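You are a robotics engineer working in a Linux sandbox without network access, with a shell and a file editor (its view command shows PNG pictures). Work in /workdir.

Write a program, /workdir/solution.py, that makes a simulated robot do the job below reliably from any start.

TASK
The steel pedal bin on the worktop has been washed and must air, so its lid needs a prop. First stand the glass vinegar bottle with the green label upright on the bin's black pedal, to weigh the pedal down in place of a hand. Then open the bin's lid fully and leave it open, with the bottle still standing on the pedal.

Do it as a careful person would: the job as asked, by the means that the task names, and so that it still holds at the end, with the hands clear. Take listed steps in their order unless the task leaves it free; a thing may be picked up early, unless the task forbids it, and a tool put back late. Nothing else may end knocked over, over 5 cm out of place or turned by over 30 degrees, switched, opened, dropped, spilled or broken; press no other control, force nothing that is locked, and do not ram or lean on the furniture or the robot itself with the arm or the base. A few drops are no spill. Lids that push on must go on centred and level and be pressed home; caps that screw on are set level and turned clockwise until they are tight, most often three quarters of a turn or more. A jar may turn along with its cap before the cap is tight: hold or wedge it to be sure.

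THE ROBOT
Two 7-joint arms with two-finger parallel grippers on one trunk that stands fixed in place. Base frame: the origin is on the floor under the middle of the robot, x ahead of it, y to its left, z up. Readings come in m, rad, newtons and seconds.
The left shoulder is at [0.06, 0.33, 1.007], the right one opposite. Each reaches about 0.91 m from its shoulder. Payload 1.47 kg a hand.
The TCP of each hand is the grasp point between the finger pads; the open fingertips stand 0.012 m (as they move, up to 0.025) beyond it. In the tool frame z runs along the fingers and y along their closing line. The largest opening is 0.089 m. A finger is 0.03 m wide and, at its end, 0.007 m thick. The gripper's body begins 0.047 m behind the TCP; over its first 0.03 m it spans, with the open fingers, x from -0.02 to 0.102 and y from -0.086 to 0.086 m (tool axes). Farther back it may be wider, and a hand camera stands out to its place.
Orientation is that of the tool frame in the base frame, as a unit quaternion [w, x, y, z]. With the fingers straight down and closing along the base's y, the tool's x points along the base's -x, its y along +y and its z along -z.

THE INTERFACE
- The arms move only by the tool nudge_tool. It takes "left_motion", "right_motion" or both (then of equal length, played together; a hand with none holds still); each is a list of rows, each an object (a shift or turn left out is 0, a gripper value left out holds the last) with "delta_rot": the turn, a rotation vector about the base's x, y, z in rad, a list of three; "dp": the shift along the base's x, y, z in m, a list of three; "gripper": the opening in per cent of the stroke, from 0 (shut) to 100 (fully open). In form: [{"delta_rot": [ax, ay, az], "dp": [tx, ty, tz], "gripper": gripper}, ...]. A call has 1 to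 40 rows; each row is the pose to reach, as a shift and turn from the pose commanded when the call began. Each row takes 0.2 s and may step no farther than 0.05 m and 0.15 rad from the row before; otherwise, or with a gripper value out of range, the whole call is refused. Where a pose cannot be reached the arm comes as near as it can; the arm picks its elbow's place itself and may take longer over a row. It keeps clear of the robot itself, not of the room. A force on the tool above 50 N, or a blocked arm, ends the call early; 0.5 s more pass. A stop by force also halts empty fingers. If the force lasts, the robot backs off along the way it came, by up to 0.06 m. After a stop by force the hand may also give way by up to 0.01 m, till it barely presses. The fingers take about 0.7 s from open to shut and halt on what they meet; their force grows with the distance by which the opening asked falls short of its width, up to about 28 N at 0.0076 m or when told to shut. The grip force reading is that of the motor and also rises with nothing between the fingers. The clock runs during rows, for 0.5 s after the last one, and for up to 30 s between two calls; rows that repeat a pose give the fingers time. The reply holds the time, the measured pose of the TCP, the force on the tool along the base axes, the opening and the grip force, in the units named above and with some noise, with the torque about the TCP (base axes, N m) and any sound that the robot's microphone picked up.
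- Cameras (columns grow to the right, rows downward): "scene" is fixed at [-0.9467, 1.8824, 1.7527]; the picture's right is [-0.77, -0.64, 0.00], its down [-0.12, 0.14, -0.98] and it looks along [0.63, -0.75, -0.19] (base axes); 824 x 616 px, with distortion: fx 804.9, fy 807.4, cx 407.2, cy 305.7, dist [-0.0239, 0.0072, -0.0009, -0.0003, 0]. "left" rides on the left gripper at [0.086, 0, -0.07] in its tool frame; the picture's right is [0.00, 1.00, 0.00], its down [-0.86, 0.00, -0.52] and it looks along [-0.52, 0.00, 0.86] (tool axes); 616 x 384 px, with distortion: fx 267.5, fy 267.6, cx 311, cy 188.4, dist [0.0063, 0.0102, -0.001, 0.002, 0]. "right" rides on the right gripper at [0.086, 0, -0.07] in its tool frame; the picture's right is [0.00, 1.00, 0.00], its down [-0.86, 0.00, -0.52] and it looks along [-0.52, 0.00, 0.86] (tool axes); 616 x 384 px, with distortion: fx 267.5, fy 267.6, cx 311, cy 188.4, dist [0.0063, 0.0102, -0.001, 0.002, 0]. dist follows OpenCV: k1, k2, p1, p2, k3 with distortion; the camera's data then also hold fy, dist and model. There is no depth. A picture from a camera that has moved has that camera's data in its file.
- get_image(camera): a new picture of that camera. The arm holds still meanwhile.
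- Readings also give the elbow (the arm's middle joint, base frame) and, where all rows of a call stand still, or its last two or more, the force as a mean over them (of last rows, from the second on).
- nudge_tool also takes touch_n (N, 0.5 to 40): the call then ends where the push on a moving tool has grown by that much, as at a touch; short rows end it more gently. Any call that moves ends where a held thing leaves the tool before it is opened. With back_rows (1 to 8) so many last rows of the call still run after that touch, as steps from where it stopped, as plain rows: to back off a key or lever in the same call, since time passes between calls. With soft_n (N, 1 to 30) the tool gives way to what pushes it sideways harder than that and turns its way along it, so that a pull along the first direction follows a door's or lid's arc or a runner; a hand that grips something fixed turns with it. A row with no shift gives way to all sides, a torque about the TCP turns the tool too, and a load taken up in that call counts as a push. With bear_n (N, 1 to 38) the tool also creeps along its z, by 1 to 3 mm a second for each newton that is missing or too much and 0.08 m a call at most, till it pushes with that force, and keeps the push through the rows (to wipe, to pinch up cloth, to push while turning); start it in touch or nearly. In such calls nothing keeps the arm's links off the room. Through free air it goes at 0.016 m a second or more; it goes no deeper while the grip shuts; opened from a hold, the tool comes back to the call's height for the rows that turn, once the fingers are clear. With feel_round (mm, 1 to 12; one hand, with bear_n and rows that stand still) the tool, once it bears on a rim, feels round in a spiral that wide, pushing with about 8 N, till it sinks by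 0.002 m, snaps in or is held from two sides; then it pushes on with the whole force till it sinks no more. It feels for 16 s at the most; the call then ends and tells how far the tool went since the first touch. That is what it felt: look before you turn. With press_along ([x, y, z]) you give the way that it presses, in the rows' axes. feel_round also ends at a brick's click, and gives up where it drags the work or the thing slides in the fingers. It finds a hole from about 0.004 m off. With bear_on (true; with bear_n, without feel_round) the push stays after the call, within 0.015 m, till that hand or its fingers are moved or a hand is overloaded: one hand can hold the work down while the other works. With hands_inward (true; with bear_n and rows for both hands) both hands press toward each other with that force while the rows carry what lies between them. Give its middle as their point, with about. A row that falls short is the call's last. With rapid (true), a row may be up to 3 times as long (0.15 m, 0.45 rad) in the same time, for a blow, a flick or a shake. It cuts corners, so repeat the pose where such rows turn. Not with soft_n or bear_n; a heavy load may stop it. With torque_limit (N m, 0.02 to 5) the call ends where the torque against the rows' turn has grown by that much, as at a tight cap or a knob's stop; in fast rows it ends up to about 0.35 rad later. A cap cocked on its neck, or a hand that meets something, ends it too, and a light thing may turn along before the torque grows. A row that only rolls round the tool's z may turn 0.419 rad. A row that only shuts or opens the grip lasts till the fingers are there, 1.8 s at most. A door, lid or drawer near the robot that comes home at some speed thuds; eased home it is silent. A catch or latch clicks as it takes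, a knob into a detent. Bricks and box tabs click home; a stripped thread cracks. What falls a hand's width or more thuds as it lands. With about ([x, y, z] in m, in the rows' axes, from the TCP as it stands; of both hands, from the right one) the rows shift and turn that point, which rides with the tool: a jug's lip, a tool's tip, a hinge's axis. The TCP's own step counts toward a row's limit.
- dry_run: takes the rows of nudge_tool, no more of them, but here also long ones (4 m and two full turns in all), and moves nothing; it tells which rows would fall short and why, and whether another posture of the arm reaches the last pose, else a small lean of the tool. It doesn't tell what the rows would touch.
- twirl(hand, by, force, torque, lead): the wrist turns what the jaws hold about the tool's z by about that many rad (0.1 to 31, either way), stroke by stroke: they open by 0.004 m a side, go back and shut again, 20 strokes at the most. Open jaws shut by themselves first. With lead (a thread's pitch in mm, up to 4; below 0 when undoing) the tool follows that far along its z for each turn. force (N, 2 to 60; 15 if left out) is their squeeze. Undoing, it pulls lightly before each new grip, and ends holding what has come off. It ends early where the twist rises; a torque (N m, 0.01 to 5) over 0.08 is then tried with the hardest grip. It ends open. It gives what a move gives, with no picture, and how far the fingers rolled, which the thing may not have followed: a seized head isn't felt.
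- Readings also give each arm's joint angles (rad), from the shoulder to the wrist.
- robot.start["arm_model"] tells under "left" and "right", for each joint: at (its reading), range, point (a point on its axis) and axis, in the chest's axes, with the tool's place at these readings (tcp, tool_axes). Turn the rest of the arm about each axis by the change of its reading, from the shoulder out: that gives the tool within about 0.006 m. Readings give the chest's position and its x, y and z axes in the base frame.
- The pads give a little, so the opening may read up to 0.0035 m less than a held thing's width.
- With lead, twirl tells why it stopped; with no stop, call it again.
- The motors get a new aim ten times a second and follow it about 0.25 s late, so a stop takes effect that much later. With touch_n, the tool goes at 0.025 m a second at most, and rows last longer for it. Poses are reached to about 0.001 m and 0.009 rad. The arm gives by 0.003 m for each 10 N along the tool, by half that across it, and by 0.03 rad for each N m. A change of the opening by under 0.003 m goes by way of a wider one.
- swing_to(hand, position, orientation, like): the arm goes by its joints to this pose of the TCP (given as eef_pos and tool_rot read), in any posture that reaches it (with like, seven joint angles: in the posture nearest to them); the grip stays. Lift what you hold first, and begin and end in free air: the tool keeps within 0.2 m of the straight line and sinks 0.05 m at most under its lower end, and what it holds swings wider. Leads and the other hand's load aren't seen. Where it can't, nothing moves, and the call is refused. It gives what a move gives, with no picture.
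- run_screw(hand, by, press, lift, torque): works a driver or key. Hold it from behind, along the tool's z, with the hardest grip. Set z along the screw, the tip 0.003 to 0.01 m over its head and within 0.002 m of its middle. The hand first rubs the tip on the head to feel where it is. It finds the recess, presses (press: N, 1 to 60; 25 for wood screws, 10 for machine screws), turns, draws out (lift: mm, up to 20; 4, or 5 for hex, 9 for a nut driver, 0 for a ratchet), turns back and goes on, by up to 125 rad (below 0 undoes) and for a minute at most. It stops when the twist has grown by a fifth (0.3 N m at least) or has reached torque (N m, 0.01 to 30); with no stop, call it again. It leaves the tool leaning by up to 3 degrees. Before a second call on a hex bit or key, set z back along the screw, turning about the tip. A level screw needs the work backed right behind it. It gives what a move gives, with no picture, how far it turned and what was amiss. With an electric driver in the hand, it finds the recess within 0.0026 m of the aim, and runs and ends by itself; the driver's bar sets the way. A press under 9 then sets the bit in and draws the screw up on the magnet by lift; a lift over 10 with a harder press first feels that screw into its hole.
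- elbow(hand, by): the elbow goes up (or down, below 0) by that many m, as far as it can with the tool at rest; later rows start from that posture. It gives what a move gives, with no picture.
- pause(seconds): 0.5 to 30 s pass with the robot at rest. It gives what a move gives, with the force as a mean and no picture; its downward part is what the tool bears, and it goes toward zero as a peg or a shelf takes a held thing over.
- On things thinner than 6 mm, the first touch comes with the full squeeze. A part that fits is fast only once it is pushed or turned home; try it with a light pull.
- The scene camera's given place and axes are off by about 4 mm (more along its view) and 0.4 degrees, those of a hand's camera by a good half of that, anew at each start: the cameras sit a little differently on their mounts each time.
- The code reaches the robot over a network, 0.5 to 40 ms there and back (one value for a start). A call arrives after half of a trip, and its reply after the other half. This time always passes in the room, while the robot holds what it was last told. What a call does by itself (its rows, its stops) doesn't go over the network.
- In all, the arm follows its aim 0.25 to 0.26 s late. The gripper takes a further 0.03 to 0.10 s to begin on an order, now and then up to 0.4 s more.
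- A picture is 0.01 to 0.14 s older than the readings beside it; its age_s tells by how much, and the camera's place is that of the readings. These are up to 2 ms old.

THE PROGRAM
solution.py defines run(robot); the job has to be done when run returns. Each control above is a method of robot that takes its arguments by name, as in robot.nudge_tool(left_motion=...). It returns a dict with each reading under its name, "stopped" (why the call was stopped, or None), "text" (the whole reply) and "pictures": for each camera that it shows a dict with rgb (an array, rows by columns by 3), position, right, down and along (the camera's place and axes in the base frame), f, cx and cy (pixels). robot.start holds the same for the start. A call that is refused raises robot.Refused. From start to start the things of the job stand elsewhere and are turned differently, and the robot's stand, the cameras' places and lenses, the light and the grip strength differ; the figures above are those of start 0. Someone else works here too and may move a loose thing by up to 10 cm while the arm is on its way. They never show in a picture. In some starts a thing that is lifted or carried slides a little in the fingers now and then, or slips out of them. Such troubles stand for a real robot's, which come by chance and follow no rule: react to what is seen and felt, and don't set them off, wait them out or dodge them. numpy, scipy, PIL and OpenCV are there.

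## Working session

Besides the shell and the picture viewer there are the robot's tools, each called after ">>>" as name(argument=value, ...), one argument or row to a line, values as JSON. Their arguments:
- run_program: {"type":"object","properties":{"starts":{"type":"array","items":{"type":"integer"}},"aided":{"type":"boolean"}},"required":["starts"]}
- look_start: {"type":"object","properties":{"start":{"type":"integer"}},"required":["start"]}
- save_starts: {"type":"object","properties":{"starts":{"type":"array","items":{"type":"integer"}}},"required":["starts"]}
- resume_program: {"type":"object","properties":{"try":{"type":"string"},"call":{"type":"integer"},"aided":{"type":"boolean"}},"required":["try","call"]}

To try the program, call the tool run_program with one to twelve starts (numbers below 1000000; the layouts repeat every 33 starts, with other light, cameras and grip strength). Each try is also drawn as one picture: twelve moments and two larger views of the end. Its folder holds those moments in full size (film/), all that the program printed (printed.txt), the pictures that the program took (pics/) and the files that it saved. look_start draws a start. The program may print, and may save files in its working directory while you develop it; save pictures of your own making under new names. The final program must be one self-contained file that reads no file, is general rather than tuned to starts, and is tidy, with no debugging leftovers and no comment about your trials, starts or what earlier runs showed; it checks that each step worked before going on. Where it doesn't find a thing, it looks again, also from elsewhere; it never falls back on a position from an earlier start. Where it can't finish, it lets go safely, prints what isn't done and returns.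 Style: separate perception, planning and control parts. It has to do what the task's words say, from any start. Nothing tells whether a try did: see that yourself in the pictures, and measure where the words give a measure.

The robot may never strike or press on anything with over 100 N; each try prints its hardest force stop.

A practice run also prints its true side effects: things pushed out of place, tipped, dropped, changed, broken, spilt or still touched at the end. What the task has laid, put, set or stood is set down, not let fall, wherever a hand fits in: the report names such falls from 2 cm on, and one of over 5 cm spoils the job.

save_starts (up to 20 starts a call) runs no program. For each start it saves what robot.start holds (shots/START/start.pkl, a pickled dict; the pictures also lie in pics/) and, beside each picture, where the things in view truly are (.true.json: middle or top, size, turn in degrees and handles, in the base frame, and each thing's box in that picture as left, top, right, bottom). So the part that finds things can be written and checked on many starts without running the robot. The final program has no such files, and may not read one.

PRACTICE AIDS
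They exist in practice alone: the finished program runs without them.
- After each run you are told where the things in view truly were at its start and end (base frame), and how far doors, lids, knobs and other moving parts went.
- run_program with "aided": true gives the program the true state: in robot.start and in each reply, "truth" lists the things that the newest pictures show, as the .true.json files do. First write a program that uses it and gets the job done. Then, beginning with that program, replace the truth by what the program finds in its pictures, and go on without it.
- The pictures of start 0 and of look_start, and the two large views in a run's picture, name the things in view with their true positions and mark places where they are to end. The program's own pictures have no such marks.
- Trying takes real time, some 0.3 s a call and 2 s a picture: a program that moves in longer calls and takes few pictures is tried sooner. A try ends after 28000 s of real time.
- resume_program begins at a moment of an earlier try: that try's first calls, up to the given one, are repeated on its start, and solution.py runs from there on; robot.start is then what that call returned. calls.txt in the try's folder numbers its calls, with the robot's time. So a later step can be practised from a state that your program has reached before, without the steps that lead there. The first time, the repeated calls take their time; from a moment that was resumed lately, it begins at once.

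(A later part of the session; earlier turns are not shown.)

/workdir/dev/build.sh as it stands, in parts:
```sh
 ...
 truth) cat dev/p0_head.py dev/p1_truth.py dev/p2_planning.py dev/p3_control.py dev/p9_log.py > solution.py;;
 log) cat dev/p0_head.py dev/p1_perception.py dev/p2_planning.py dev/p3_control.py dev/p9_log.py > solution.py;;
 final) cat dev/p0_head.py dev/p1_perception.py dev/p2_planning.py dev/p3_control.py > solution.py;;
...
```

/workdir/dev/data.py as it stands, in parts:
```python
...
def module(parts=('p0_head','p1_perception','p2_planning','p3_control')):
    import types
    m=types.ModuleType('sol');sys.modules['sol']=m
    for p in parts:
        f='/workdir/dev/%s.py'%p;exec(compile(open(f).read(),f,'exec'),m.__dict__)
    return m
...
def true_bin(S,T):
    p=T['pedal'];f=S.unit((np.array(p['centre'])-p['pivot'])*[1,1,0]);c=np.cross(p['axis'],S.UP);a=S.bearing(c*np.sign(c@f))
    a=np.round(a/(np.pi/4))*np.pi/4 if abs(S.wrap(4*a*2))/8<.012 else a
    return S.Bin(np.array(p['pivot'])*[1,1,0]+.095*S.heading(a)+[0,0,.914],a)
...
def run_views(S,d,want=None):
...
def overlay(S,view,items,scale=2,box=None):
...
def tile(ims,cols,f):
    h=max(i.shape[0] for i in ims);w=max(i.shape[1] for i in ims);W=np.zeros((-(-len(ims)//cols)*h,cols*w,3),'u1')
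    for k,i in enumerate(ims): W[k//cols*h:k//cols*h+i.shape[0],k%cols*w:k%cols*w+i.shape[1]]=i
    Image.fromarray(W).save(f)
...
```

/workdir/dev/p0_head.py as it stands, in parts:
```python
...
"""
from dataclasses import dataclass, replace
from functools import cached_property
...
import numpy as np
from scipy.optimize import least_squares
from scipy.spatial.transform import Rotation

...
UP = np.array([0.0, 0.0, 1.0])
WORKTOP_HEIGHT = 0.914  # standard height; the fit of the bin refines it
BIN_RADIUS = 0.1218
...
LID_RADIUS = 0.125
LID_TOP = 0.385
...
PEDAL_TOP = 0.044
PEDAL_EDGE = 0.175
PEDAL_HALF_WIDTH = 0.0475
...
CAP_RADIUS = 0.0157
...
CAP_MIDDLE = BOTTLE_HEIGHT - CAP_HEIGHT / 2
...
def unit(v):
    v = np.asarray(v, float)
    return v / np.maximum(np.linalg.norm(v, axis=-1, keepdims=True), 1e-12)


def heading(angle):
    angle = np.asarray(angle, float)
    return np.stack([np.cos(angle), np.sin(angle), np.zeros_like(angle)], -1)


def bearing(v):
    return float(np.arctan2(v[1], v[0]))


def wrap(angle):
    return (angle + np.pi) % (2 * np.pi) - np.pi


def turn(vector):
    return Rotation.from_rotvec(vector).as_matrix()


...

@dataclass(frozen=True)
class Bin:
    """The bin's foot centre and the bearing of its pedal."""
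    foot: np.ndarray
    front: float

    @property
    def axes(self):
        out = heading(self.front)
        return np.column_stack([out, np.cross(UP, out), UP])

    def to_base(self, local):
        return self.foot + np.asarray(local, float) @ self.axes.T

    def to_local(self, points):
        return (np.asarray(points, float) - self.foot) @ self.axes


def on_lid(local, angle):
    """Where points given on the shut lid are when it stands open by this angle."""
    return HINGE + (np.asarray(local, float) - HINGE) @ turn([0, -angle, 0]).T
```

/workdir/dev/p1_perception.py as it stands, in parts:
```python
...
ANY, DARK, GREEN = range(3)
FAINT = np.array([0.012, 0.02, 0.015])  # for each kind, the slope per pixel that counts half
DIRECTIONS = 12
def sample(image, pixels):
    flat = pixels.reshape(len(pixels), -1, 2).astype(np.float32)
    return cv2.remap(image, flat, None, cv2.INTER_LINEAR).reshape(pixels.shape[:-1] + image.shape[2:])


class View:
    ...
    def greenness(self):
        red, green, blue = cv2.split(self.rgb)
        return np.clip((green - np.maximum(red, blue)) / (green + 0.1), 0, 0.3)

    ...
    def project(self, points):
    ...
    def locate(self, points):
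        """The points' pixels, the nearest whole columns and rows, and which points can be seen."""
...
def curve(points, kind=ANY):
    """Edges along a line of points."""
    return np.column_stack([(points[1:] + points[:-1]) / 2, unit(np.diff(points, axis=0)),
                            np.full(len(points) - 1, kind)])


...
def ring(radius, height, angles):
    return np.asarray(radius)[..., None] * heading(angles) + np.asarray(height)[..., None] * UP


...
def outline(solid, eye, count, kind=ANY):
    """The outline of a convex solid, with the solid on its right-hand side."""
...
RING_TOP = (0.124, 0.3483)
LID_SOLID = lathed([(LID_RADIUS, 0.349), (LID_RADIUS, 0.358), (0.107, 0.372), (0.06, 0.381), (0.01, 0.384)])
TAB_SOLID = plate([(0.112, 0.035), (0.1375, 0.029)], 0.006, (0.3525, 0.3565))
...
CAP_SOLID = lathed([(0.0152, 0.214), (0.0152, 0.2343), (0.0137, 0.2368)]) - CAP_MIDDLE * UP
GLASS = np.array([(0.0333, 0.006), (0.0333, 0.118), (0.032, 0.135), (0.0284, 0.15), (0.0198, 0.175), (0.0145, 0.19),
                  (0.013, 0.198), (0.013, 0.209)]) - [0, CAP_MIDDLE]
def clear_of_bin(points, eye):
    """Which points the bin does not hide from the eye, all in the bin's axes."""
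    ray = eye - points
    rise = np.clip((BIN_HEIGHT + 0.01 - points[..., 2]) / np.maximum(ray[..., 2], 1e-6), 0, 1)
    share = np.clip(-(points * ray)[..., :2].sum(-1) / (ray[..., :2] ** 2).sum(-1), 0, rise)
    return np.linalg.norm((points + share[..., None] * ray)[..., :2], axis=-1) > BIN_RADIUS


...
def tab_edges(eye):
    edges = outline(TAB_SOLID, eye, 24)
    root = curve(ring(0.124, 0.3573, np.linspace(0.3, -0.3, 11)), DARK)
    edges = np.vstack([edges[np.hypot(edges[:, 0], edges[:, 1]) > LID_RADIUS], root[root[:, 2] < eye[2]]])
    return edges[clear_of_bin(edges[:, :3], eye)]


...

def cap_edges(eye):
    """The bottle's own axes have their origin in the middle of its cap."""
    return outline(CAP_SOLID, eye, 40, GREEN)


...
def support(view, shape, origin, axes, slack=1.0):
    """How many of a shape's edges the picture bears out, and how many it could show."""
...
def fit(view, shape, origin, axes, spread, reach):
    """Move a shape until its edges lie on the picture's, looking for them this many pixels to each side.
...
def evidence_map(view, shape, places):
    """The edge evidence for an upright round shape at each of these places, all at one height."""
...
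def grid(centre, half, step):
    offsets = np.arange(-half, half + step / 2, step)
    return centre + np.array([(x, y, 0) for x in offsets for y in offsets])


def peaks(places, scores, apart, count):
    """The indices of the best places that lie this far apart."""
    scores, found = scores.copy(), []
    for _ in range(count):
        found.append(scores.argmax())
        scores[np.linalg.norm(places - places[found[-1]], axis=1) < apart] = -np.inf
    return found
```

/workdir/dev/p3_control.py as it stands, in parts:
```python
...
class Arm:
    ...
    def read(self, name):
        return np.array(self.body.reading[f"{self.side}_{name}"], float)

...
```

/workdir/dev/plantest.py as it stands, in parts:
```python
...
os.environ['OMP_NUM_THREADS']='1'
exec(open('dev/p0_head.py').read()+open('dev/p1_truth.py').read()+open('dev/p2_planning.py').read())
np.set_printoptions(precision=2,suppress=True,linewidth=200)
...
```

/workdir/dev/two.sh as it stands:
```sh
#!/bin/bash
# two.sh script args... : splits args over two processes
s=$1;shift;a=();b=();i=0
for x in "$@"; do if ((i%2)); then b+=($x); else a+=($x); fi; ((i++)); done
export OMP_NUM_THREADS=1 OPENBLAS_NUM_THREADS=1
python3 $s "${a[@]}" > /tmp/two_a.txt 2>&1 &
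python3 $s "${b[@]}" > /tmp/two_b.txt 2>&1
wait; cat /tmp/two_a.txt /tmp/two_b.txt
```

View /workdir/pics/z.png

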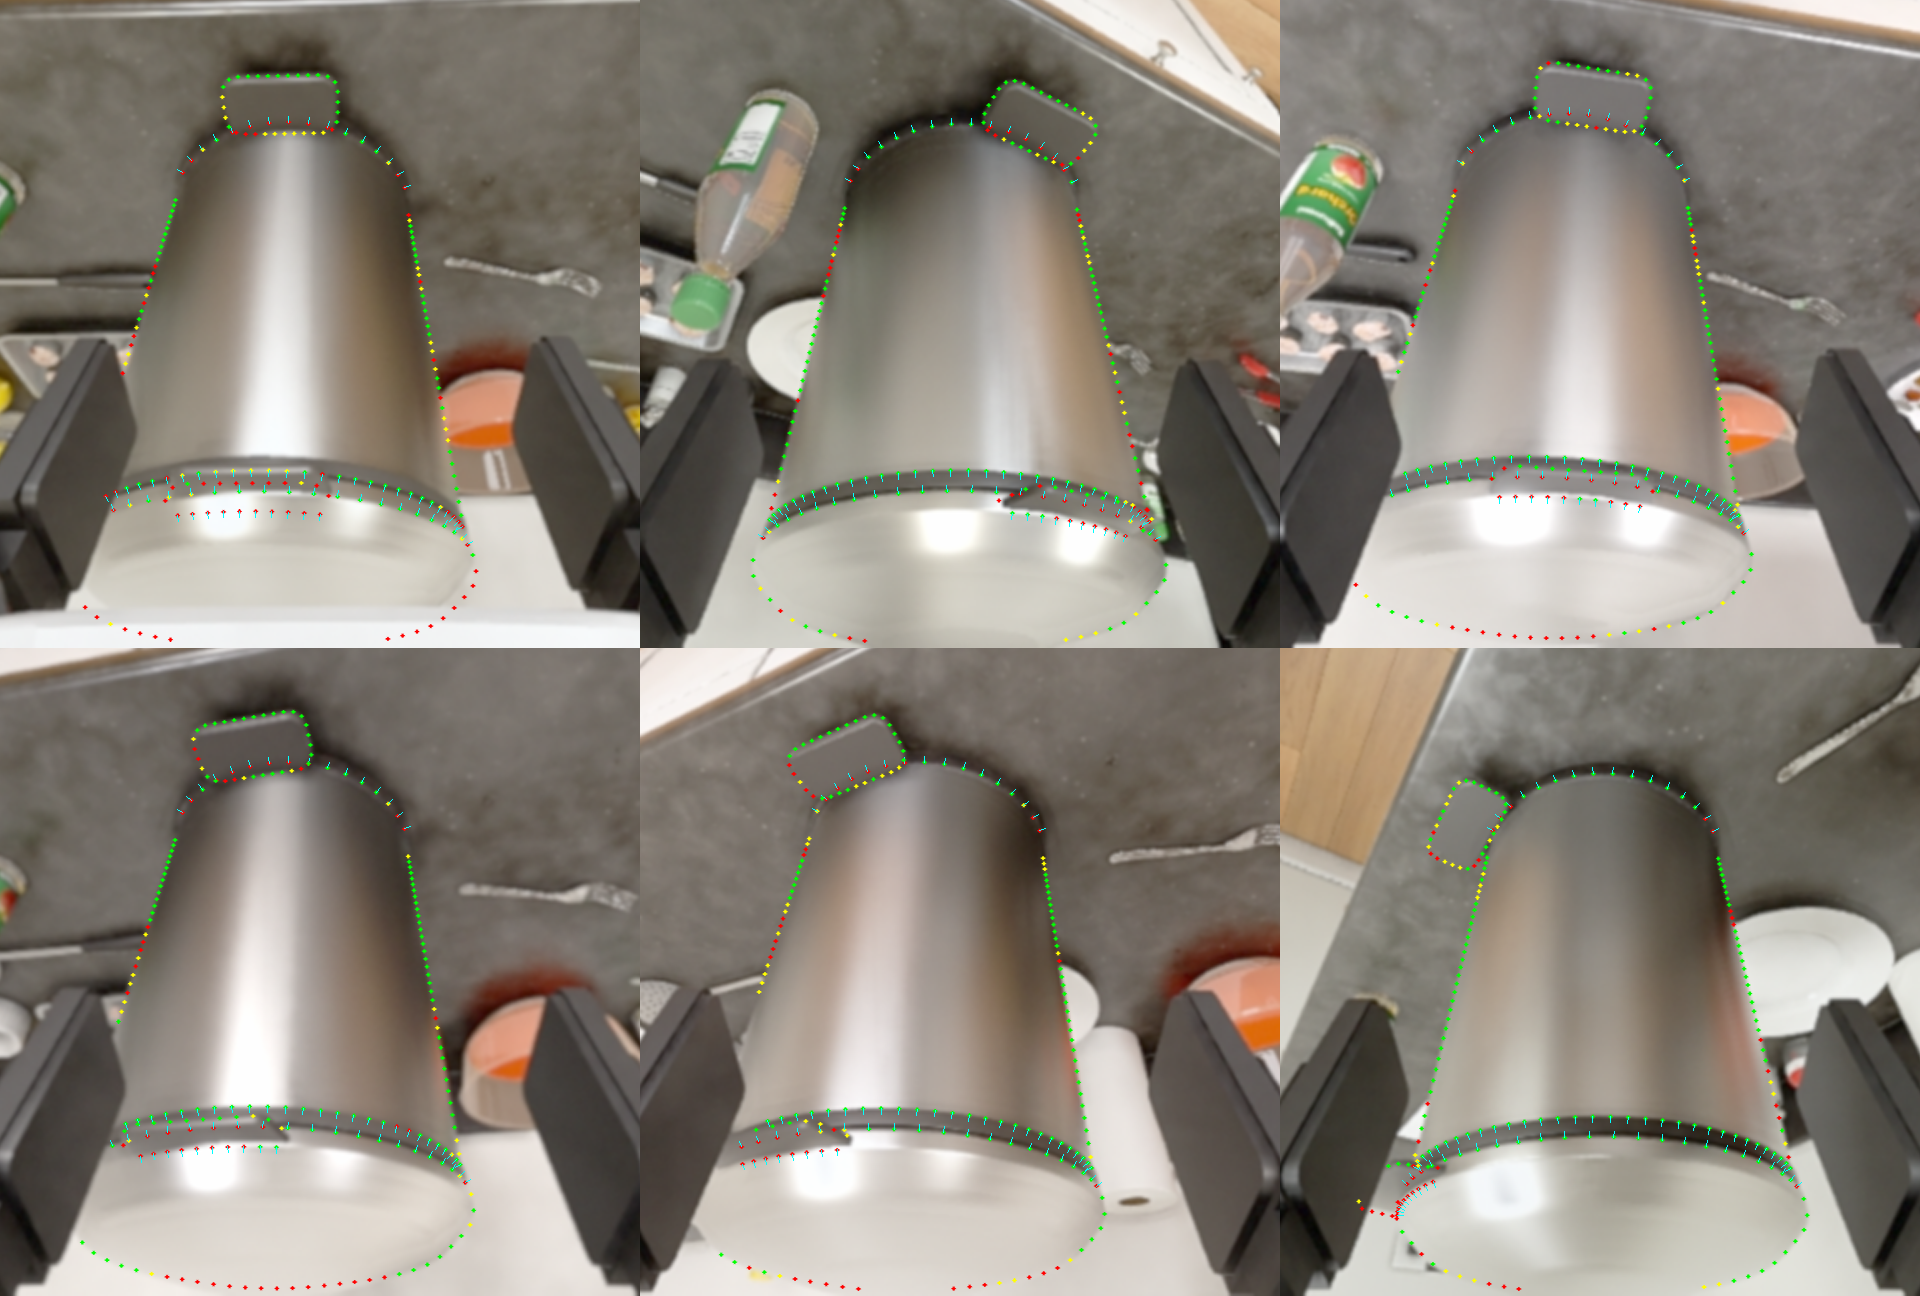

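```bash
cd /workdir; python3 - <<'E'
p='dev/p1_perception.py';s=open(p).read()
s=s.replace("root = curve(ring(0.124, 0.3573,","root = curve(ring(LID_RADIUS, 0.355,").replace("(0.107, 0.372), (0.06, 0.381), (0.01, 0.384)","(0.106, 0.374), (0.06, 0.383), (0.01, LID_TOP)")
s=s.replace("(0.032, 0.135), (0.0284, 0.15), (0.0198, 0.175)","(0.0325, 0.135), (0.029, 0.15), (0.02, 0.175)")
s=s.replace('''def cap_edges(eye):''','''def lid_edges(eye):
    return np.vstack([outline(LID_SOLID, eye, 64), tab_edges(eye)])


def cap_edges(eye):''')
s+='''

def greenness_at(view, caps, bin_):
    """How much greener the picture is on a cap at each of these places than round it, and which can be seen."""
    sight = unit(caps - view.eye)
    across = unit(np.cross(sight, UP))
    plane = np.stack([across, np.cross(sight, across)], 1)
    circle = heading(np.radians(np.arange(0, 360, 45)))[:, :2]
    inner, outer = (sample(view.greenness, view.project(caps[:, None] + radius * circle @ plane)).mean(1)
                    for radius in (0.5 * CAP_RADIUS, 1.6 * CAP_RADIUS))
    return inner - outer, view.locate(caps)[3] & clear_of_bin(bin_.to_local(caps), bin_.to_local(view.eye))


def best_fit(view, shape, origins, axes, spread, reach):
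    """The best of the fits begun at these origins: its pose, its edges borne out and those in view."""
    poses = [fit(view, shape, origin, axes, np.array(spread), reach) for origin in origins]
    return max(((*pose, *support(view, shape, *pose)) for pose in poses), key=lambda result: result[2])


# -------------------------------------------------------------------------- the things


def find_bin(views, places):
    """The one among these places on the worktop where the bin clearly stands, or None."""
    scores = sum(evidence_map(view, shut_bin_edges, places) for view in views)
    best, second = peaks(places, scores, 0.08, 2)
    return places[best] if scores[best] > max(40, 1.4 * scores[second]) else None


def fit_bin(view, near):
    """The shut bin, from a close view of it and its pedal, or None."""
    places = grid(near * [1, 1, 0] + WORKTOP_HEIGHT * UP, 0.15, 0.006)
    starts = [places[k] + rise * UP for k in peaks(places, evidence_map(view, shut_bin_edges, places), 0.015, 2)
              for rise in (-0.006, 0, 0.006)]
    foot, _, found, count = best_fit(view, shut_bin_edges, starts, np.eye(3), (0.01, 0.01, 0.004, 0, 0, 0), 6)
    if found < max(45, 0.38 * count):
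        return None
    fronts = bearing(view.eye - foot) + np.radians(np.arange(-100, 101, 2))
    scores = np.array([sum(support(view, shape, foot, turn(front * UP), 1.5)[0] for shape in (pedal_edges, tab_edges))
                       for front in fronts])
    best, second = peaks(fronts[:, None], scores, 0.4, 2)
    if scores[best] < max(20, 1.25 * scores[second]):
        return None
    foot, axes = fit(view, whole_bin_edges, foot, turn(fronts[best] * UP), np.array([0.004] * 3 + [0, 0, 0.05]), 4)
    return Bin(foot, bearing(axes[:, 0]))


def track_bin(view, bin_):
    """The bin as this view has it, if it is still about where it was; else None."""
    starts = [bin_.foot + unit(view.eye - bin_.foot) * [along, along, 0] for along in (0, -0.006, 0.006)]
    foot, _, found, count = best_fit(view, body_edges, starts, bin_.axes, (0.004, 0.004, 0.002, 0, 0, 0), 7)
    return replace(bin_, foot=foot) if found > max(10, 0.3 * count) else None


def fit_bottle(view, bottle, shift, tilt=0.0):
    """The bottle, looked for within about this shift and tilt of where it is thought to be, or None."""
    distance = np.linalg.norm(bottle.cap - view.eye)
    reach = int(np.clip(2 * shift * view.focal[0] / distance, 5, 30))
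    axes = turn(np.cross(UP, bottle.axis))
    cap, _ = fit(view, cap_edges, bottle.cap, axes, np.array([shift] * 3 + [0] * 3), reach)
    cap, axes = fit(view, bottle_edges, cap, axes, np.array([0.003] * 3 + [tilt, tilt, 0]), 6 if tilt == 0 else 9)
    (green, edges), (found, count) = (support(view, shape, cap, axes, 1.5) for shape in (cap_edges, bottle_edges))
    print('      fb %.0f/%d %.0f/%d'%(green,edges,found-green,count-edges),end='')
    if green < max(8, 0.4 * edges) or found - green < 0.3 * (count - edges):
        return None
    return Bottle(cap, axes[:, 2])


def find_bottle(views, bin_):
    """The bottle that stands on the worktop or the pedal, or None; the views have to agree on it."""
    local = grid(np.zeros(3), 0.7, 0.006)
    local = local[(np.abs(local[:, 0]) < 0.26) & (np.hypot(local[:, 0], local[:, 1]) > BIN_RADIUS + 0.02)]
    over_pedal = (local[:, 0] > 0) & (local[:, 0] < PEDAL_EDGE) & (np.abs(local[:, 1]) < PEDAL_HALF_WIDTH)
    caps = bin_.to_base(local + np.outer(CAP_MIDDLE + PEDAL_TOP * over_pedal, UP))
    for view in views[::-1]:
        green, seen = greenness_at(view, caps, bin_)
        for k in peaks(caps, green * seen, 0.04, 5):
            bottle = fit_bottle(view, Bottle(caps[k]), 0.004) if green[k] * seen[k] > 0.08 else None
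            if bottle is None:
                continue
            checks = [greenness_at(other, grid(bottle.cap, 0.012, 0.006), bin_) for other in views]
            if all(there.max() > 0.06 or not clear.all() for there, clear in checks):
                return bottle
    return None


def lid_angle(views, bin_):
    """How far the lid stands open, or None if the views do not show it."""
    angles = np.radians(np.arange(0, 105))
    scores = np.zeros(len(angles))
    for k, angle in enumerate(angles):
        pose = bin_.to_base(on_lid(np.zeros(3), angle)), bin_.axes @ turn([0, -angle, 0])
        scores[k] = sum(support(view, lid_edges, *pose, 3.0)[0] for view in views)
    best, second = peaks(angles[:, None], scores, 0.25, 2)
    print('      lid',np.degrees(angles[[best,second]]),scores[[best,second]],end='')
    return angles[best] if scores[best] > max(20, 1.25 * scores[second]) else None
'''
open(p,'w').write(s)
p='dev/p0_head.py';s=open(p).read()
s=s.replace("from dataclasses import dataclass, replace","from dataclasses import dataclass, field, replace").replace("from scipy.optimize import least_squares\n","")
s=s.replace('''def on_lid(''','''@dataclass(frozen=True)
class Bottle:
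    """The middle of the bottle's cap and the direction of its axis."""
    cap: np.ndarray
    axis: np.ndarray = field(default_factory=UP.copy)

    @property
    def foot(self):
        return self.cap - CAP_MIDDLE * self.axis


def on_lid(''')
open(p,'w').write(s)
E
cat > dev/t_all.py <<'E'
import sys,time;sys.path.insert(0,'/workdir/dev')
from data import *
np.set_printoptions(precision=1,suppress=True,linewidth=200)
S=module();rng=np.random.default_rng(0)
for d in sys.argv[1:]:
    b,f,V=run_views(S,d,lambda s,k:s!='first');print(d);B=None;bo=None
    for v in V:
        w=v['view'];K=v['known'];TB=true_bin(S,K);t=time.process_time();st=v['step']
        c=np.array(K['condiment bottle']['centre']);names=[x['name'] for x in v['truth']]
        cap=np.array(K['lid']['centre']);ax=S.unit(cap-c) if K['condiment bottle']['tilt'] else S.UP;cap=c+.109*ax
        def eb(X): return 'None' if X is None else np.r_[TB.to_local(X.foot)*1000,np.degrees(S.wrap(X.front-TB.front))]
        def eo(X): return 'None' if X is None else '%s tilt %s true %s'%((X.cap-cap)@TB.axes*1000,np.degrees(X.axis@TB.axes)[:2],np.degrees(ax@TB.axes)[:2])
        print(' ',v['k'],end='')
        if v['k']<2:
            X=S.fit_bin(w,TB.foot+rng.normal(0,.03,3));B=X or B or TB;print(' bin',eb(X),end='')
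            if v['k']==1: bo=S.find_bottle([V[0]['view'],w],B);print(' bottle',eo(bo),end='')
        elif st.endswith('pick'):
            X=S.fit_bottle(w,bo or S.Bottle(cap),.005);bo=X or bo;print(' cap',eo(X),end='')
            if X: print(' bin',eb(S.track_bin(w,B)),end='')
        elif st.endswith('check'):
            X=S.fit_bottle(w,S.Bottle(cap+rng.normal(0,.002,3)),.004,.05);print(' held',eo(X),'bin',eb(S.track_bin(w,B)),end='')
        elif st=='weigh_pedal':
            X=S.fit_bottle(w,S.Bottle(B.to_base([.1525,.016,.044+.225])),.006);B2=S.track_bin(w,B);print(' stood',eo(X),'bin',eb(B2),end='')
            if X and B2: print(' local',B2.to_local(X.foot)*1000,'true',TB.to_local(c)*1000,end='')
        elif st.startswith('open'):
            S.lid_angle([w],B);print(' true',K['pedal bin lid']['now'],end='')
            if 'look' in st:
                X=S.fit_bottle(w,S.Bottle(B.to_base([.177,.016,.26]),B.axes@[.11,0,.994]),.008,.03);print(' end',eo(X),end='')
        print(' t%.1f'%(time.process_time()-t))
E
dev/two.sh dev/t_all.py runs/013_start{10,6,15,7} runs/012_start{3,5}
```

```text
runs/013_start10
  0 bin [-0.5  0.2 -2.7  0.3] t1.6
  1 bin [-0.2  0.7 -2.6  0.4]      fb 19/24 49/70 bottle [ 2.4 -1.3  0.2] tilt [0. 0.] true [0. 0.] t1.4
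  2      fb 33/40 34/50 cap [ 1.9 -0.8  1.3] tilt [0. 0.] true [0. 0.] bin [-1.1  1.6 -2.7  0.4] t0.2
  3      fb 33/40 27/50 cap [-1.7 -0.9 -1.7] tilt [0. 0.] true [0. 0.] bin None t0.1
  4      fb 28/40 35/54 cap [-10.2  -0.2  -3.9] tilt [0. 0.] true [0. 0.] bin None t0.1
  5      fb 24/35 37/54 held [-6.2 -0.2 -2.2] tilt [ 1.2 -0.1] true [0. 0.] bin None t0.1
  6      fb 26/37 33/54 held [-6.1  0.1 -1.7] tilt [ 0.2 -0.3] true [-0.7 -0. ] bin None t0.2
  7      fb 25/37 37/54 held [-4.7  0.  -2.3] tilt [0.7 0. ] true [0. 0.] bin [ 0.8  2.3 -2.7  0.4] t0.3
  8      fb 27/39 37/52 held [-4.8  0.  -2.3] tilt [-0.4 -0.6] true [0. 0.] bin [-3.2 -1.2 -1.3  0.4] t0.2
  9      fb 28/39 33/52 held [-4.4 -0.6 -2.3] tilt [-0.3 -0.4] true [0. 0.] bin [-2.2  0.2 -2.7  0.4] t0.2
  10      fb 37/40 31/42 stood [-0.   0.5 -0.7] tilt [0. 0.] true [0. 0.] bin [-2.8  0.8 -1.7  0.4] local [155.3  12.8  44.9] true [152.5  14.1 160. ] t0.1
  11      lid [94. 46.] [31.8  6.6] true 94.0 t0.4
  12      lid [93.  1.] [57.2 56.2] true 94.0 t0.7
  13      lid [  0. 100.] [19.4  8.9] true 94.0      fb 37/40 65/80 end [4.3 0.7 2.6] tilt [ 5.2 -0.1] true [6.6 0. ] t0.3
runs/013_start15
  0 bin [-3.7  0.6 -6.   0.1] t1.1
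  1 bin [-2.9  0.6 -6.2  0.5]      fb 20/40 15/80      fb 8/22 19/80      fb 19/40 17/80      fb 7/40 18/80      fb 9/40 19/80      fb 34/40 55/80 bottle [-3.6  1.1 -5.3] tilt [0. 0.] true [0. 0.] t1.5
  2      fb 33/40 39/52 cap [-3.3  1.1 -1.9] tilt [0. 0.] true [0. 0.] bin [-1.5  3.8 -4.7  0.5] t0.1
  3      fb 32/40 32/52 cap [-3.7  1.3 -2.9] tilt [0. 0.] true [0. 0.] bin [-4.3  1.9 -5.6  0.5] t0.1
  4      fb 31/40 39/52 cap [-5.9  0.7 -4.1] tilt [0. 0.] true [0. 0.] bin [-6.3 -0.4 -6.6  0.5] t0.1
  5      fb 27/38 36/52 held [-6.4  0.6 -4.1] tilt [-0.3 -0.2] true [0. 0.] bin [-7.4 -0.9 -6.4  0.5] t0.1
  6      fb 28/39 38/52 held [-6.2  0.3 -4.6] tilt [-0.1 -0.2] true [0. 0.] bin [-5.1  1.5 -5.9  0.5] t0.1
  7      fb 31/39 42/52 held [-4.5 -0.1 -4.1] tilt [ 0.9 -0.1] true [0. 0.] bin [-6.8 -0.5 -6.1  0.5] t0.1
  8      fb 19/40 28/52 held [-4.   0.2  0.9] tilt [ 0.6 -0.1] true [ 0.7 -0.7] bin [-2.3  3.8 -7.6  0.5] t0.1
  9      fb 17/40 31/54 held [-4.8 -0.1  0.8] tilt [1.2 0.1] true [ 0.7 -0. ] bin [-6.   0.4 -6.7  0.5] t0.1
  10      fb 37/40 30/43 stood [-4.   0.2 -2.4] tilt [0. 0.] true [0. 0.] bin [-6.9  0.9 -3.5  0.5] local [156.3  11.2  45.1] true [153.2  13.4 160. ] t0.1
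  11      lid [92. 49.] [27.4  7.3] true 94.0 t0.4
  12      lid [90.  0.] [54.  48.6] true 94.0 t0.5
  13      lid [ 0. 99.] [22.3  9.7] true 94.0      fb 39/40 64/80 end [ 1.2  1.3 -0.3] tilt [8. 0.] true [ 6.2 -0.4] t0.3
runs/012_start3
Traceback (most recent call last):
  File "/workdir/dev/t_all.py", line 10, in <module>
    cap=np.array(K['lid']['centre']);ax=S.unit(cap-c) if K['condiment bottle']['tilt'] else S.UP;cap=c+.109*ax
                 ~^^^^^^^
KeyError: 'lid'
runs/013_start6
Traceback (most recent call last):
  File "/workdir/dev/t_all.py", line 10, in <module>
    cap=np.array(K['lid']['centre']);ax=S.unit(cap-c) if K['condiment bottle']['tilt'] else S.UP;cap=c+.109*ax
                 ~^^^^^^^
KeyError: 'lid'
```

```bash
cd /workdir; sed -i "s/cap=np.array(K\['lid'\]\['centre'\]);/cap=np.array(K.get('lid',{'centre':c+[0,0,.1]})['centre']);/" dev/t_all.py; python3 - <<'E'
import sys;sys.path.insert(0,'dev')
from data import *
S=module();ims=[]
for d,ks in (('013_start10',(3,4,9)),('013_start15',(4,8,10))):
    b,f,V=run_views(S,'runs/'+d,lambda s,k:k in ks and s!='first')
    for v in V:
        w=v['view'];c=np.array(v['known']['condiment bottle']['centre'])+[0,0,.109]
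        X=S.fit_bottle(w,S.Bottle(c),.005,.05*(v['k']>4));B=true_bin(S,v['known']);B=S.track_bin(w,B) or B;print((X.cap-c).round(4))
        ims.append(overlay(S,w,[(S.bottle_edges,X.cap,S.turn(np.cross(S.UP,X.axis))),(S.body_edges,B.foot,B.axes)],2,(150,0,470,384)))
tile(ims,3,'pics/z.png')
E
```

```text
      fb 33/40 27/50[ 0.0019 -0.0006 -0.0017]
      fb 28/40 35/54[ 0.0074 -0.0071 -0.0039]
      fb 28/39 33/52[ 0.0035 -0.0027 -0.0023]
      fb 31/40 39/52[ 0.0047  0.0037 -0.0041]
      fb 31/39 40/53[ 0.0022  0.0037 -0.0042]
      fb 37/40 29/42[ 0.0029  0.0027 -0.0024]
```

View /workdir/pics/z.png

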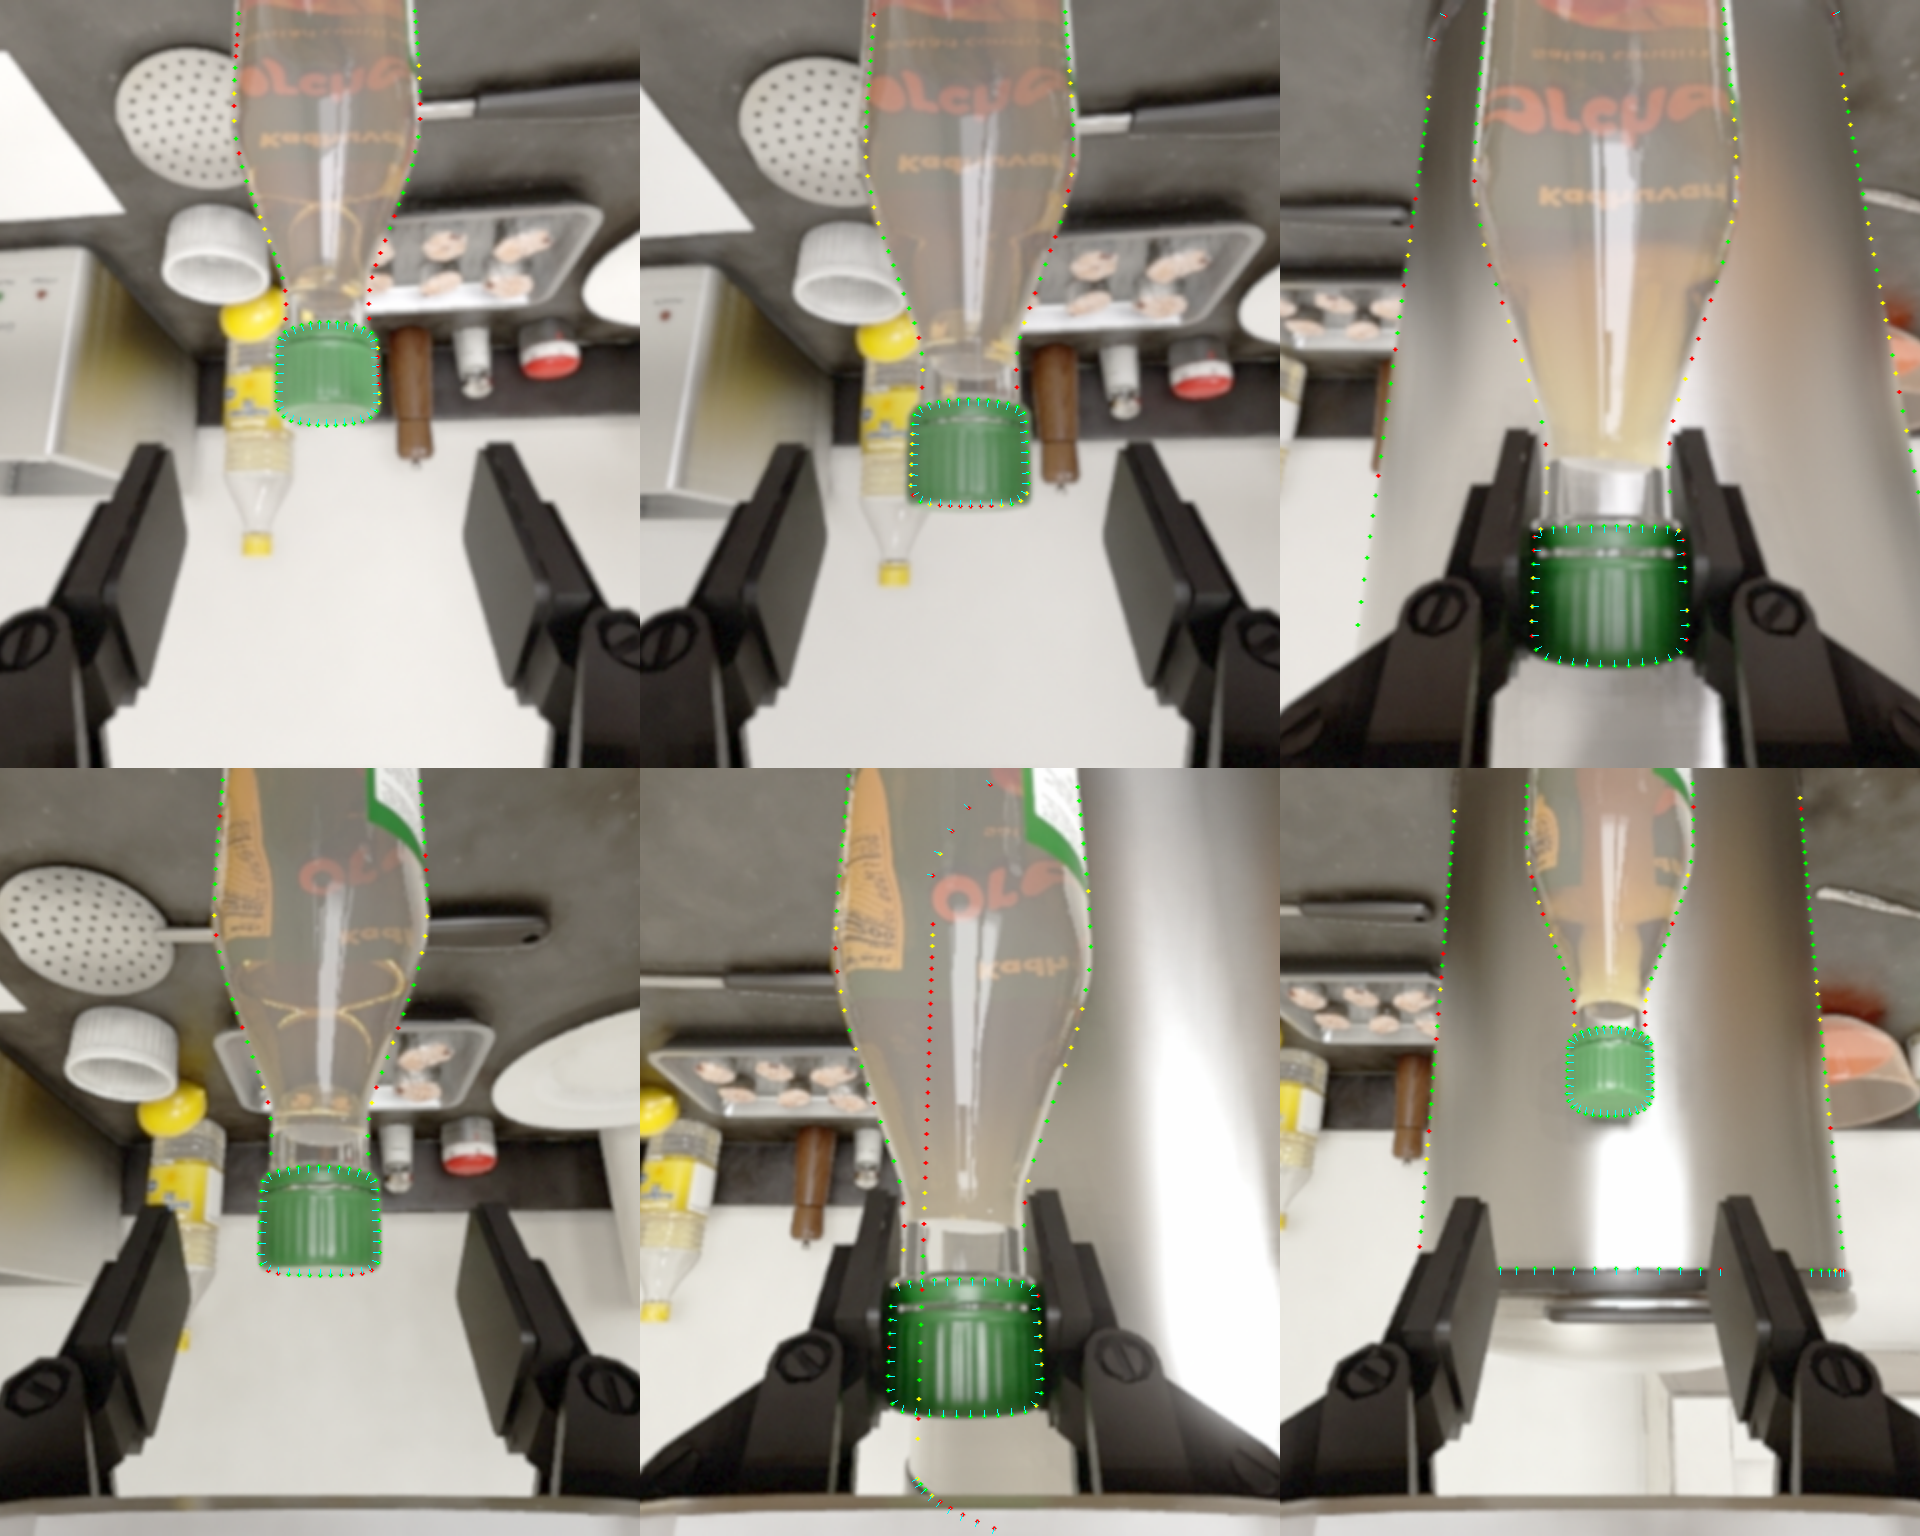

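```bash
cd /workdir; python3 - <<'E'
p='dev/p1_perception.py';s=open(p).read()
s=s.replace('''        red, green, blue = cv2.split(self.rgb)
        return np.clip((green - np.maximum(red, blue)) / (green + 0.1), 0, 0.3)''','''        red, green, blue = cv2.split(self.rgb)
        return np.maximum(green - np.maximum(red, blue), 0)''')
s=s.replace("FAINT = np.array([0.012, 0.02, 0.015])","FAINT = np.array([0.012, 0.02, 0.008])")
s=s.replace("    print('      fb %.0f/%d %.0f/%d'%(green,edges,found-green,count-edges),end='')\n","    NOTE('fb %.0f/%d %.0f/%d'%(green,edges,found-green,count-edges))\n")
s=s.replace('''def find_bottle(views''','''def triangulate(guess, spread, sightings):
    """The point that best fits a guess and (eye, point) sightings, which are surer of direction than of range."""
    weights, points = [np.diag(np.array(spread) ** -2.0)], [guess]
    for eye, point in sightings:
        along = np.outer(unit(point - eye), unit(point - eye))
        weights.append(((np.eye(3) - along) / 0.004 ** 2 + along / 0.06 ** 2) / np.sum((point - eye) ** 2))
        points.append(point)
    return np.linalg.solve(sum(weights), sum(weight @ point for weight, point in zip(weights, points)))


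def find_bottle(views''')
a=s.index('def lid_angle')
s=s[:a]+'''def lid_angle(views, bin_):
    """How far the lid is seen to stand open; 0 if no raised lid is seen."""
    angles = np.radians(np.arange(25, 105))
    scores = np.zeros(len(angles))
    for k, angle in enumerate(angles):
        pose = bin_.to_base(on_lid(np.zeros(3), angle)), bin_.axes @ turn([0, -angle, 0])
        scores[k] = sum(support(view, lid_edges, *pose, 3.0)[0] for view in views)
    best, second = peaks(angles[:, None], scores, 0.25, 2)
    NOTE('lid',np.degrees(angles[[best,second]]),scores[[best,second]])
    return angles[best] if scores[best] > max(18, 1.3 * scores[second]) else 0.0


def NOTE(*a): pass
'''
s=s.replace("green[k] * seen[k] > 0.08","green[k] * seen[k] > 0.05").replace("there.max() > 0.06","there.max() > 0.04")
open(p,'w').write(s)
E
cat > dev/t_all.py <<'E'
import sys,time;sys.path.insert(0,'/workdir/dev')
from data import *
np.set_printoptions(precision=1,suppress=True,linewidth=250,sign=' ')
S=module();rng=np.random.default_rng(0);N=[];S.NOTE=lambda *a:N.append(' '.join(map(str,a)))
for d in sys.argv[1:]:
    b,f,V=run_views(S,d,lambda s,k:s!='first');B=None;bo=None;sights=[];out=[d[-7:]];held=None;lidv=[];N.clear()
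    if len(V)<11: continue
    for v in V:
        w=v['view'];K=v['known'];TB=true_bin(S,K);st=v['step']
        c=np.array(K['condiment bottle']['centre'])
        cap=np.array(K.get('lid',{'centre':c+[0,0,.1]})['centre']);ax=S.unit(cap-c) if K['condiment bottle']['tilt'] else S.UP;cap=c+.109*ax
        eb=lambda X:None if X is None else TB.to_local(X.foot)*1000
        eo=lambda p:(p-cap)@TB.axes*1000
        if v['k']<2:
            X=S.fit_bin(w,TB.foot+rng.normal(0,.03,3));B=X or B or TB
            out+=['yaw %.1f'%np.degrees(S.wrap(X.front-TB.front)) if X else 'NOBIN']
            if v['k']==1: bo=S.find_bottle([V[0]['view'],w],B);out+=['bin',eb(B),'find',bo and eo(bo.cap)];bo=bo or S.Bottle(cap)
        elif st.endswith('pick'):
            X=S.fit_bottle(w,bo,.005)
            if X is None: out+=['NOCAP',N[-1]];continue
            sights.append((w.eye,X.cap));bo=S.Bottle(S.triangulate(bo.cap*[1,1,0]+[0,0,B.foot[2]+.225],(.02,.02,.003),sights))
            if v['k']==4: out+=['tri',eo(bo.cap)]
        elif st.endswith('check'):
            p,R=v['pose']
            if held is None: held=(bo.cap-p)@R;up=S.UP@R
            X=S.fit_bottle(w,S.Bottle(p+R@held,R@up),.004,.05)
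            if X is None: out+=['NOHELD',N[-1]];continue
            cp=S.triangulate(p+R@held,(.0015,.0015,.01),[(w.eye,X.cap)]);held=(cp-p)@R
            if v['k']==9:
                B2=S.track_bin(w,B);out+=['| hover rel',B2 and eo(cp)-eb(B2),'old',(eo(cp)-eb(B))[:1],'tilt',np.degrees((X.axis-ax)@TB.axes)[:2]];B=B2 or B
        elif st=='weigh_pedal':
            X=S.fit_bottle(w,S.Bottle(B.to_base([.1525,.016,.044+.225])),.006);B2=S.track_bin(w,B)
            out+=['| stood',X and B2 and (eo(X.cap)-eb(B2))]
        elif st.startswith('open'):
            lidv.append(w)
            if 'look' in st:
                a=S.lid_angle(lidv,B);out+=[N[-1]]
                X=S.fit_bottle(w,S.Bottle(B.to_base([.177,.016,.26]),B.axes@[.11,0,.994]),.008,.03);out+=['end',X is not None]
    print(*out)
E
dev/two.sh dev/t_all.py runs/01[23]*
```

```text
start11 yaw 0.3 NOBIN bin [ 1.2  2.   0.4] find [-7.1  4.3 -4.1] tri [ 0.2  2.4  0.5] | hover rel [-0.8  3.1 -0.2] old [-1.2] tilt [-0.8  1.4] | stood [-1.4 -0.2 -0.1] lid [ 95.  51.] [ 94.7  36.7] end False
_start2 yaw 0.1 yaw -0.2 bin [-3.5  0.  -2.2] find [-4.1  1.7 -4.3] tri [-3.6 -0.7 -0.7] | hover rel [-0.8  0.4  2.4] old [-0.7] tilt [-1.4  0.3] | stood [ 1.1 -0.1  0.5] lid [ 93.  78.] [ 81.6  19.4] end False
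_start4 yaw 0.2 yaw -0.0 bin [-0.8  3.5  0. ] find [-2.5  4.2 -0.8] tri [-1.   2.2  0.9] | hover rel [-0.5  0.6 -0.1] old [-0.2] tilt [-1.   0.6] | stood [-0.5 -0.3 -0.1] lid [ 93.  69.] [ 108.5   41.7] end False
_start8 yaw 0.3 yaw 0.3 bin [ 5.3 -0.4  5. ] find [-0.8  5.7  0. ] tri [ 5.1 -3.   3.4] | hover rel [-0.8  0.9 -2.4] old [-0.2] tilt [-1.6 -0.2] | stood [-0.3  0.5  0.5] lid [ 95.  73.] [ 88.   45.3] end False
_start1 yaw -0.2 yaw -0.2 bin [-3.   1.8 -1.8] find [-1.9  4.2 -4.1] tri [-2.8  4.6 -0.7] NOHELD fb 8/30 27/43 NOHELD fb 9/31 21/43 NOHELD fb 10/37 31/46 NOHELD fb 12/36 30/48 NOHELD fb 9/36 29/46 | stood [ 0.5  0.2  0.1] lid [ 93.  59.] [ 85.4  44.8] end True
start13 yaw 0.0 yaw -0.1 bin [-2.1 -1.3 -2.2] find [ 2.6 -3.6  1.5] tri [-4.  -1.4 -1.6] | hover rel [-0.8 -0.7  0.8] old [-1.4] tilt [-0.9 -0.1] | stood [ 0.9 -0.3  0.2] lid [ 92.  77.] [ 75.5  36.1] end True
start15 yaw 0.1 yaw 0.5 bin [-2.9  0.6 -6.2] find [-5.9  3.7 -6.9] tri [-7.3  1.  -4.2] | hover rel [-1.1 -0.3  2.2] old [-4.1] tilt [-0.1  0.2] | stood [ 1.3 -0.8  0.4] lid [ 90.  73.] [ 84.5  51.5] end False
start17 yaw -0.0 yaw 0.1 bin [ 1.5  2.3 -1.7] find [ 1.3  2.1 -1.8] tri [ 0.2  1.3 -0.6] NOHELD fb 11/38 26/40 NOHELD fb 11/38 28/40 NOHELD fb 11/36 28/42 NOHELD fb 11/38 30/42 NOHELD fb 12/37 31/42 | stood [-0.7 -0.6  0.8] lid [ 94.  50.] [ 79.5  38.1] end False
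_start6 yaw -0.2 yaw -0.5 bin [ 4.8  3.5 -0.3] find [ 6.2  4.8 -1.7] tri [ 4.2  2.1 -2.1] NOHELD fb 8/30 26/34 NOHELD fb 7/30 23/34 NOHELD fb 8/28 26/34 NOHELD fb 9/30 25/34 NOHELD fb 8/30 26/35 | stood [-1.2 -0.6  0.4] lid [ 97.  48.] [ 85.8  30.5] end True
start10 yaw 0.6 yaw 0.5 bin [-0.3  0.7 -2.8] find [-4.8  2.8 -4.3] tri [-5.3 -0.5 -2.9] | hover rel [-3.9 -3.7  0.9] old [-5.5] tilt [ 1.  -1.5] | stood [ 0.4 -0.7  0.3] lid [ 93.  48.] [ 93.6  38.2] end False
start12 yaw 0.1 yaw 0.1 bin [ 0.8  1.2 -1.3] find [-0.2  1.8 -2.8] tri [-0.2  1.7 -1. ] | hover rel [ 0.6  3.1  0.6] old [-1.5] tilt [ 0.5  1.8] | stood [ 1.3 -0.6  1.2] lid [ 93.  56.] [ 83.7  35.5] end False
_start3 yaw -0.7 yaw -0.3 bin [ 3.6 -1.9  4.2] find [ 4.1 -0.9  2.3] tri [ 6.3 -2.1  0.5] NOHELD fb 12/39 24/34 NOHELD fb 12/40 27/36 NOHELD fb 12/40 23/36 NOHELD fb 12/40 22/36 NOHELD fb 11/40 28/34 | stood [-0.9  0.2  0.3] lid [ 94.  56.] [ 93.5  33. ] end False
_start5 yaw -0.3 yaw -0.2 bin [ 3.6 -4.8  3.3] find [ 4.  -8.3  1.6] tri [ 5.2 -3.7 -0.2] NOHELD fb 11/39 24/35 NOHELD fb 11/39 25/36 NOHELD fb 11/37 26/36 NOHELD fb 12/37 23/34 NOHELD fb 11/37 26/34 | stood [-0.6  1.5  0.7] lid [ 93.  28.] [ 84.9  27.1] end False
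_start9 yaw -0.2 yaw -0.1 bin [ 2.3 -0.8  1.9] find [ 0.5 -1.8  1. ] tri [ 1.8 -2.   0.4] | hover rel [-1.1  0.3 -2.6] old [-0.7] tilt [-1.3  0.3] | stood [-1.1 -0.6 -0.5] lid [ 94.  79.] [ 101.9   41.5] end False
start10 yaw 0.3 yaw 0.4 bin [-0.2  0.7 -2.6] find [ 0.6 -0.5 -1. ] tri [-2.8 -0.7 -1.8] | hover rel [-0.5  1.1  0.4] old [-2.5] tilt [-0.   1.3] | stood [ 1.2 -0.3  0.3] lid [ 93.  48.] [ 93.3  37.1] end False
start14 yaw 0.1 yaw 0.2 bin [ 2.5  0.5  1.1] find [-0.5  5.9 -2.2] tri [ 3.3 -0.4  0.1] NOHELD fb 9/37 30/40 NOHELD fb 10/36 30/40 NOHELD fb 8/36 31/40 NOHELD fb 11/38 28/40 NOHELD fb 11/36 31/40 | stood [ 0.7  0.3  0.4] lid [ 95.  48.] [ 101.   32.] end False
start16 yaw 0.3 yaw -0.1 bin [-1.5  1.6  0.2] find [-1.7  1.  -0. ] tri [-2.   0.8  0.7] | hover rel [-0.9 -1.2  1. ] old [-0.9] tilt [-0.3 -0.5] | stood [ 0.1 -0.2  0.2] lid [ 93.  52.] [ 99.2  34.8] end True
start18 yaw -0.1 yaw 0.0 bin [ 2.2 -0.7 -1.7] find [ 2.1 -0.1 -1.7] tri [-0.3 -0.  -1.7] NOHELD fb 8/39 24/32 NOHELD fb 8/39 22/32 NOHELD fb 7/40 25/32 NOHELD fb 8/39 25/32 NOHELD fb 8/39 24/32 | stood [-1.3 -0.3 -0. ] lid [ 96.  64.] [ 90.   38.1] end False
_start7 yaw 1.7 yaw 0.3 bin [ 2.8 -0.2  2.3] find None tri [ 3.1  0.8  1.2] NOHELD fb 9/36 28/42 NOHELD fb 9/35 26/40 NOHELD fb 7/29 25/42 NOHELD fb 7/29 22/42 NOHELD fb 7/29 24/41 | stood [-0.1  0.6  0.5] lid [ 96.  44.] [ 74.2  35.9] end True
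```

```bash
cd /workdir; python3 - <<'E'
import sys;sys.path.insert(0,'dev')
from data import *
S=module();ims=[];S.NOTE=print
for d,ks in (('013_start18',(9,13)),('013_start7',(1,6)),('012_start11',(1,)),('013_start14',(13,))):
    b,f,V=run_views(S,'runs/'+d,lambda s,k:k in ks and s!='first')
    for v in V:
        w=v['view'];K=v['known'];c=np.array(K['condiment bottle']['centre']);cap=np.array(K['lid']['centre']);ax=S.unit(cap-c) if K['condiment bottle']['tilt'] else S.UP;B=true_bin(S,K)
        X=S.Bottle(c+.109*ax,ax);X=S.fit_bottle(w,X,.005,.05*(v['k']>4)) or X;print(B.to_local(c+.109*ax))
        im=overlay(S,w,[(S.bottle_edges,X.cap,S.turn(np.cross(S.UP,X.axis))),(S.whole_bin_edges if v['k']<2 else S.body_edges,B.foot,B.axes)],2)
        ims.append(im[::1,300:940] if v['k']>1 else S.cv2.resize(im,None,fx=.52,fy=.52))
tile(ims,3,'pics/z.png')
E
```

```text
fb 8/39 24/32
[0.15955844 0.01697056 0.284     ]
fb 37/40 62/80
[0.17774392 0.01555635 0.24027758]Traceback (most recent call last):
  File "<stdin>", line 7, in <module>
KeyError: 'lid'
```

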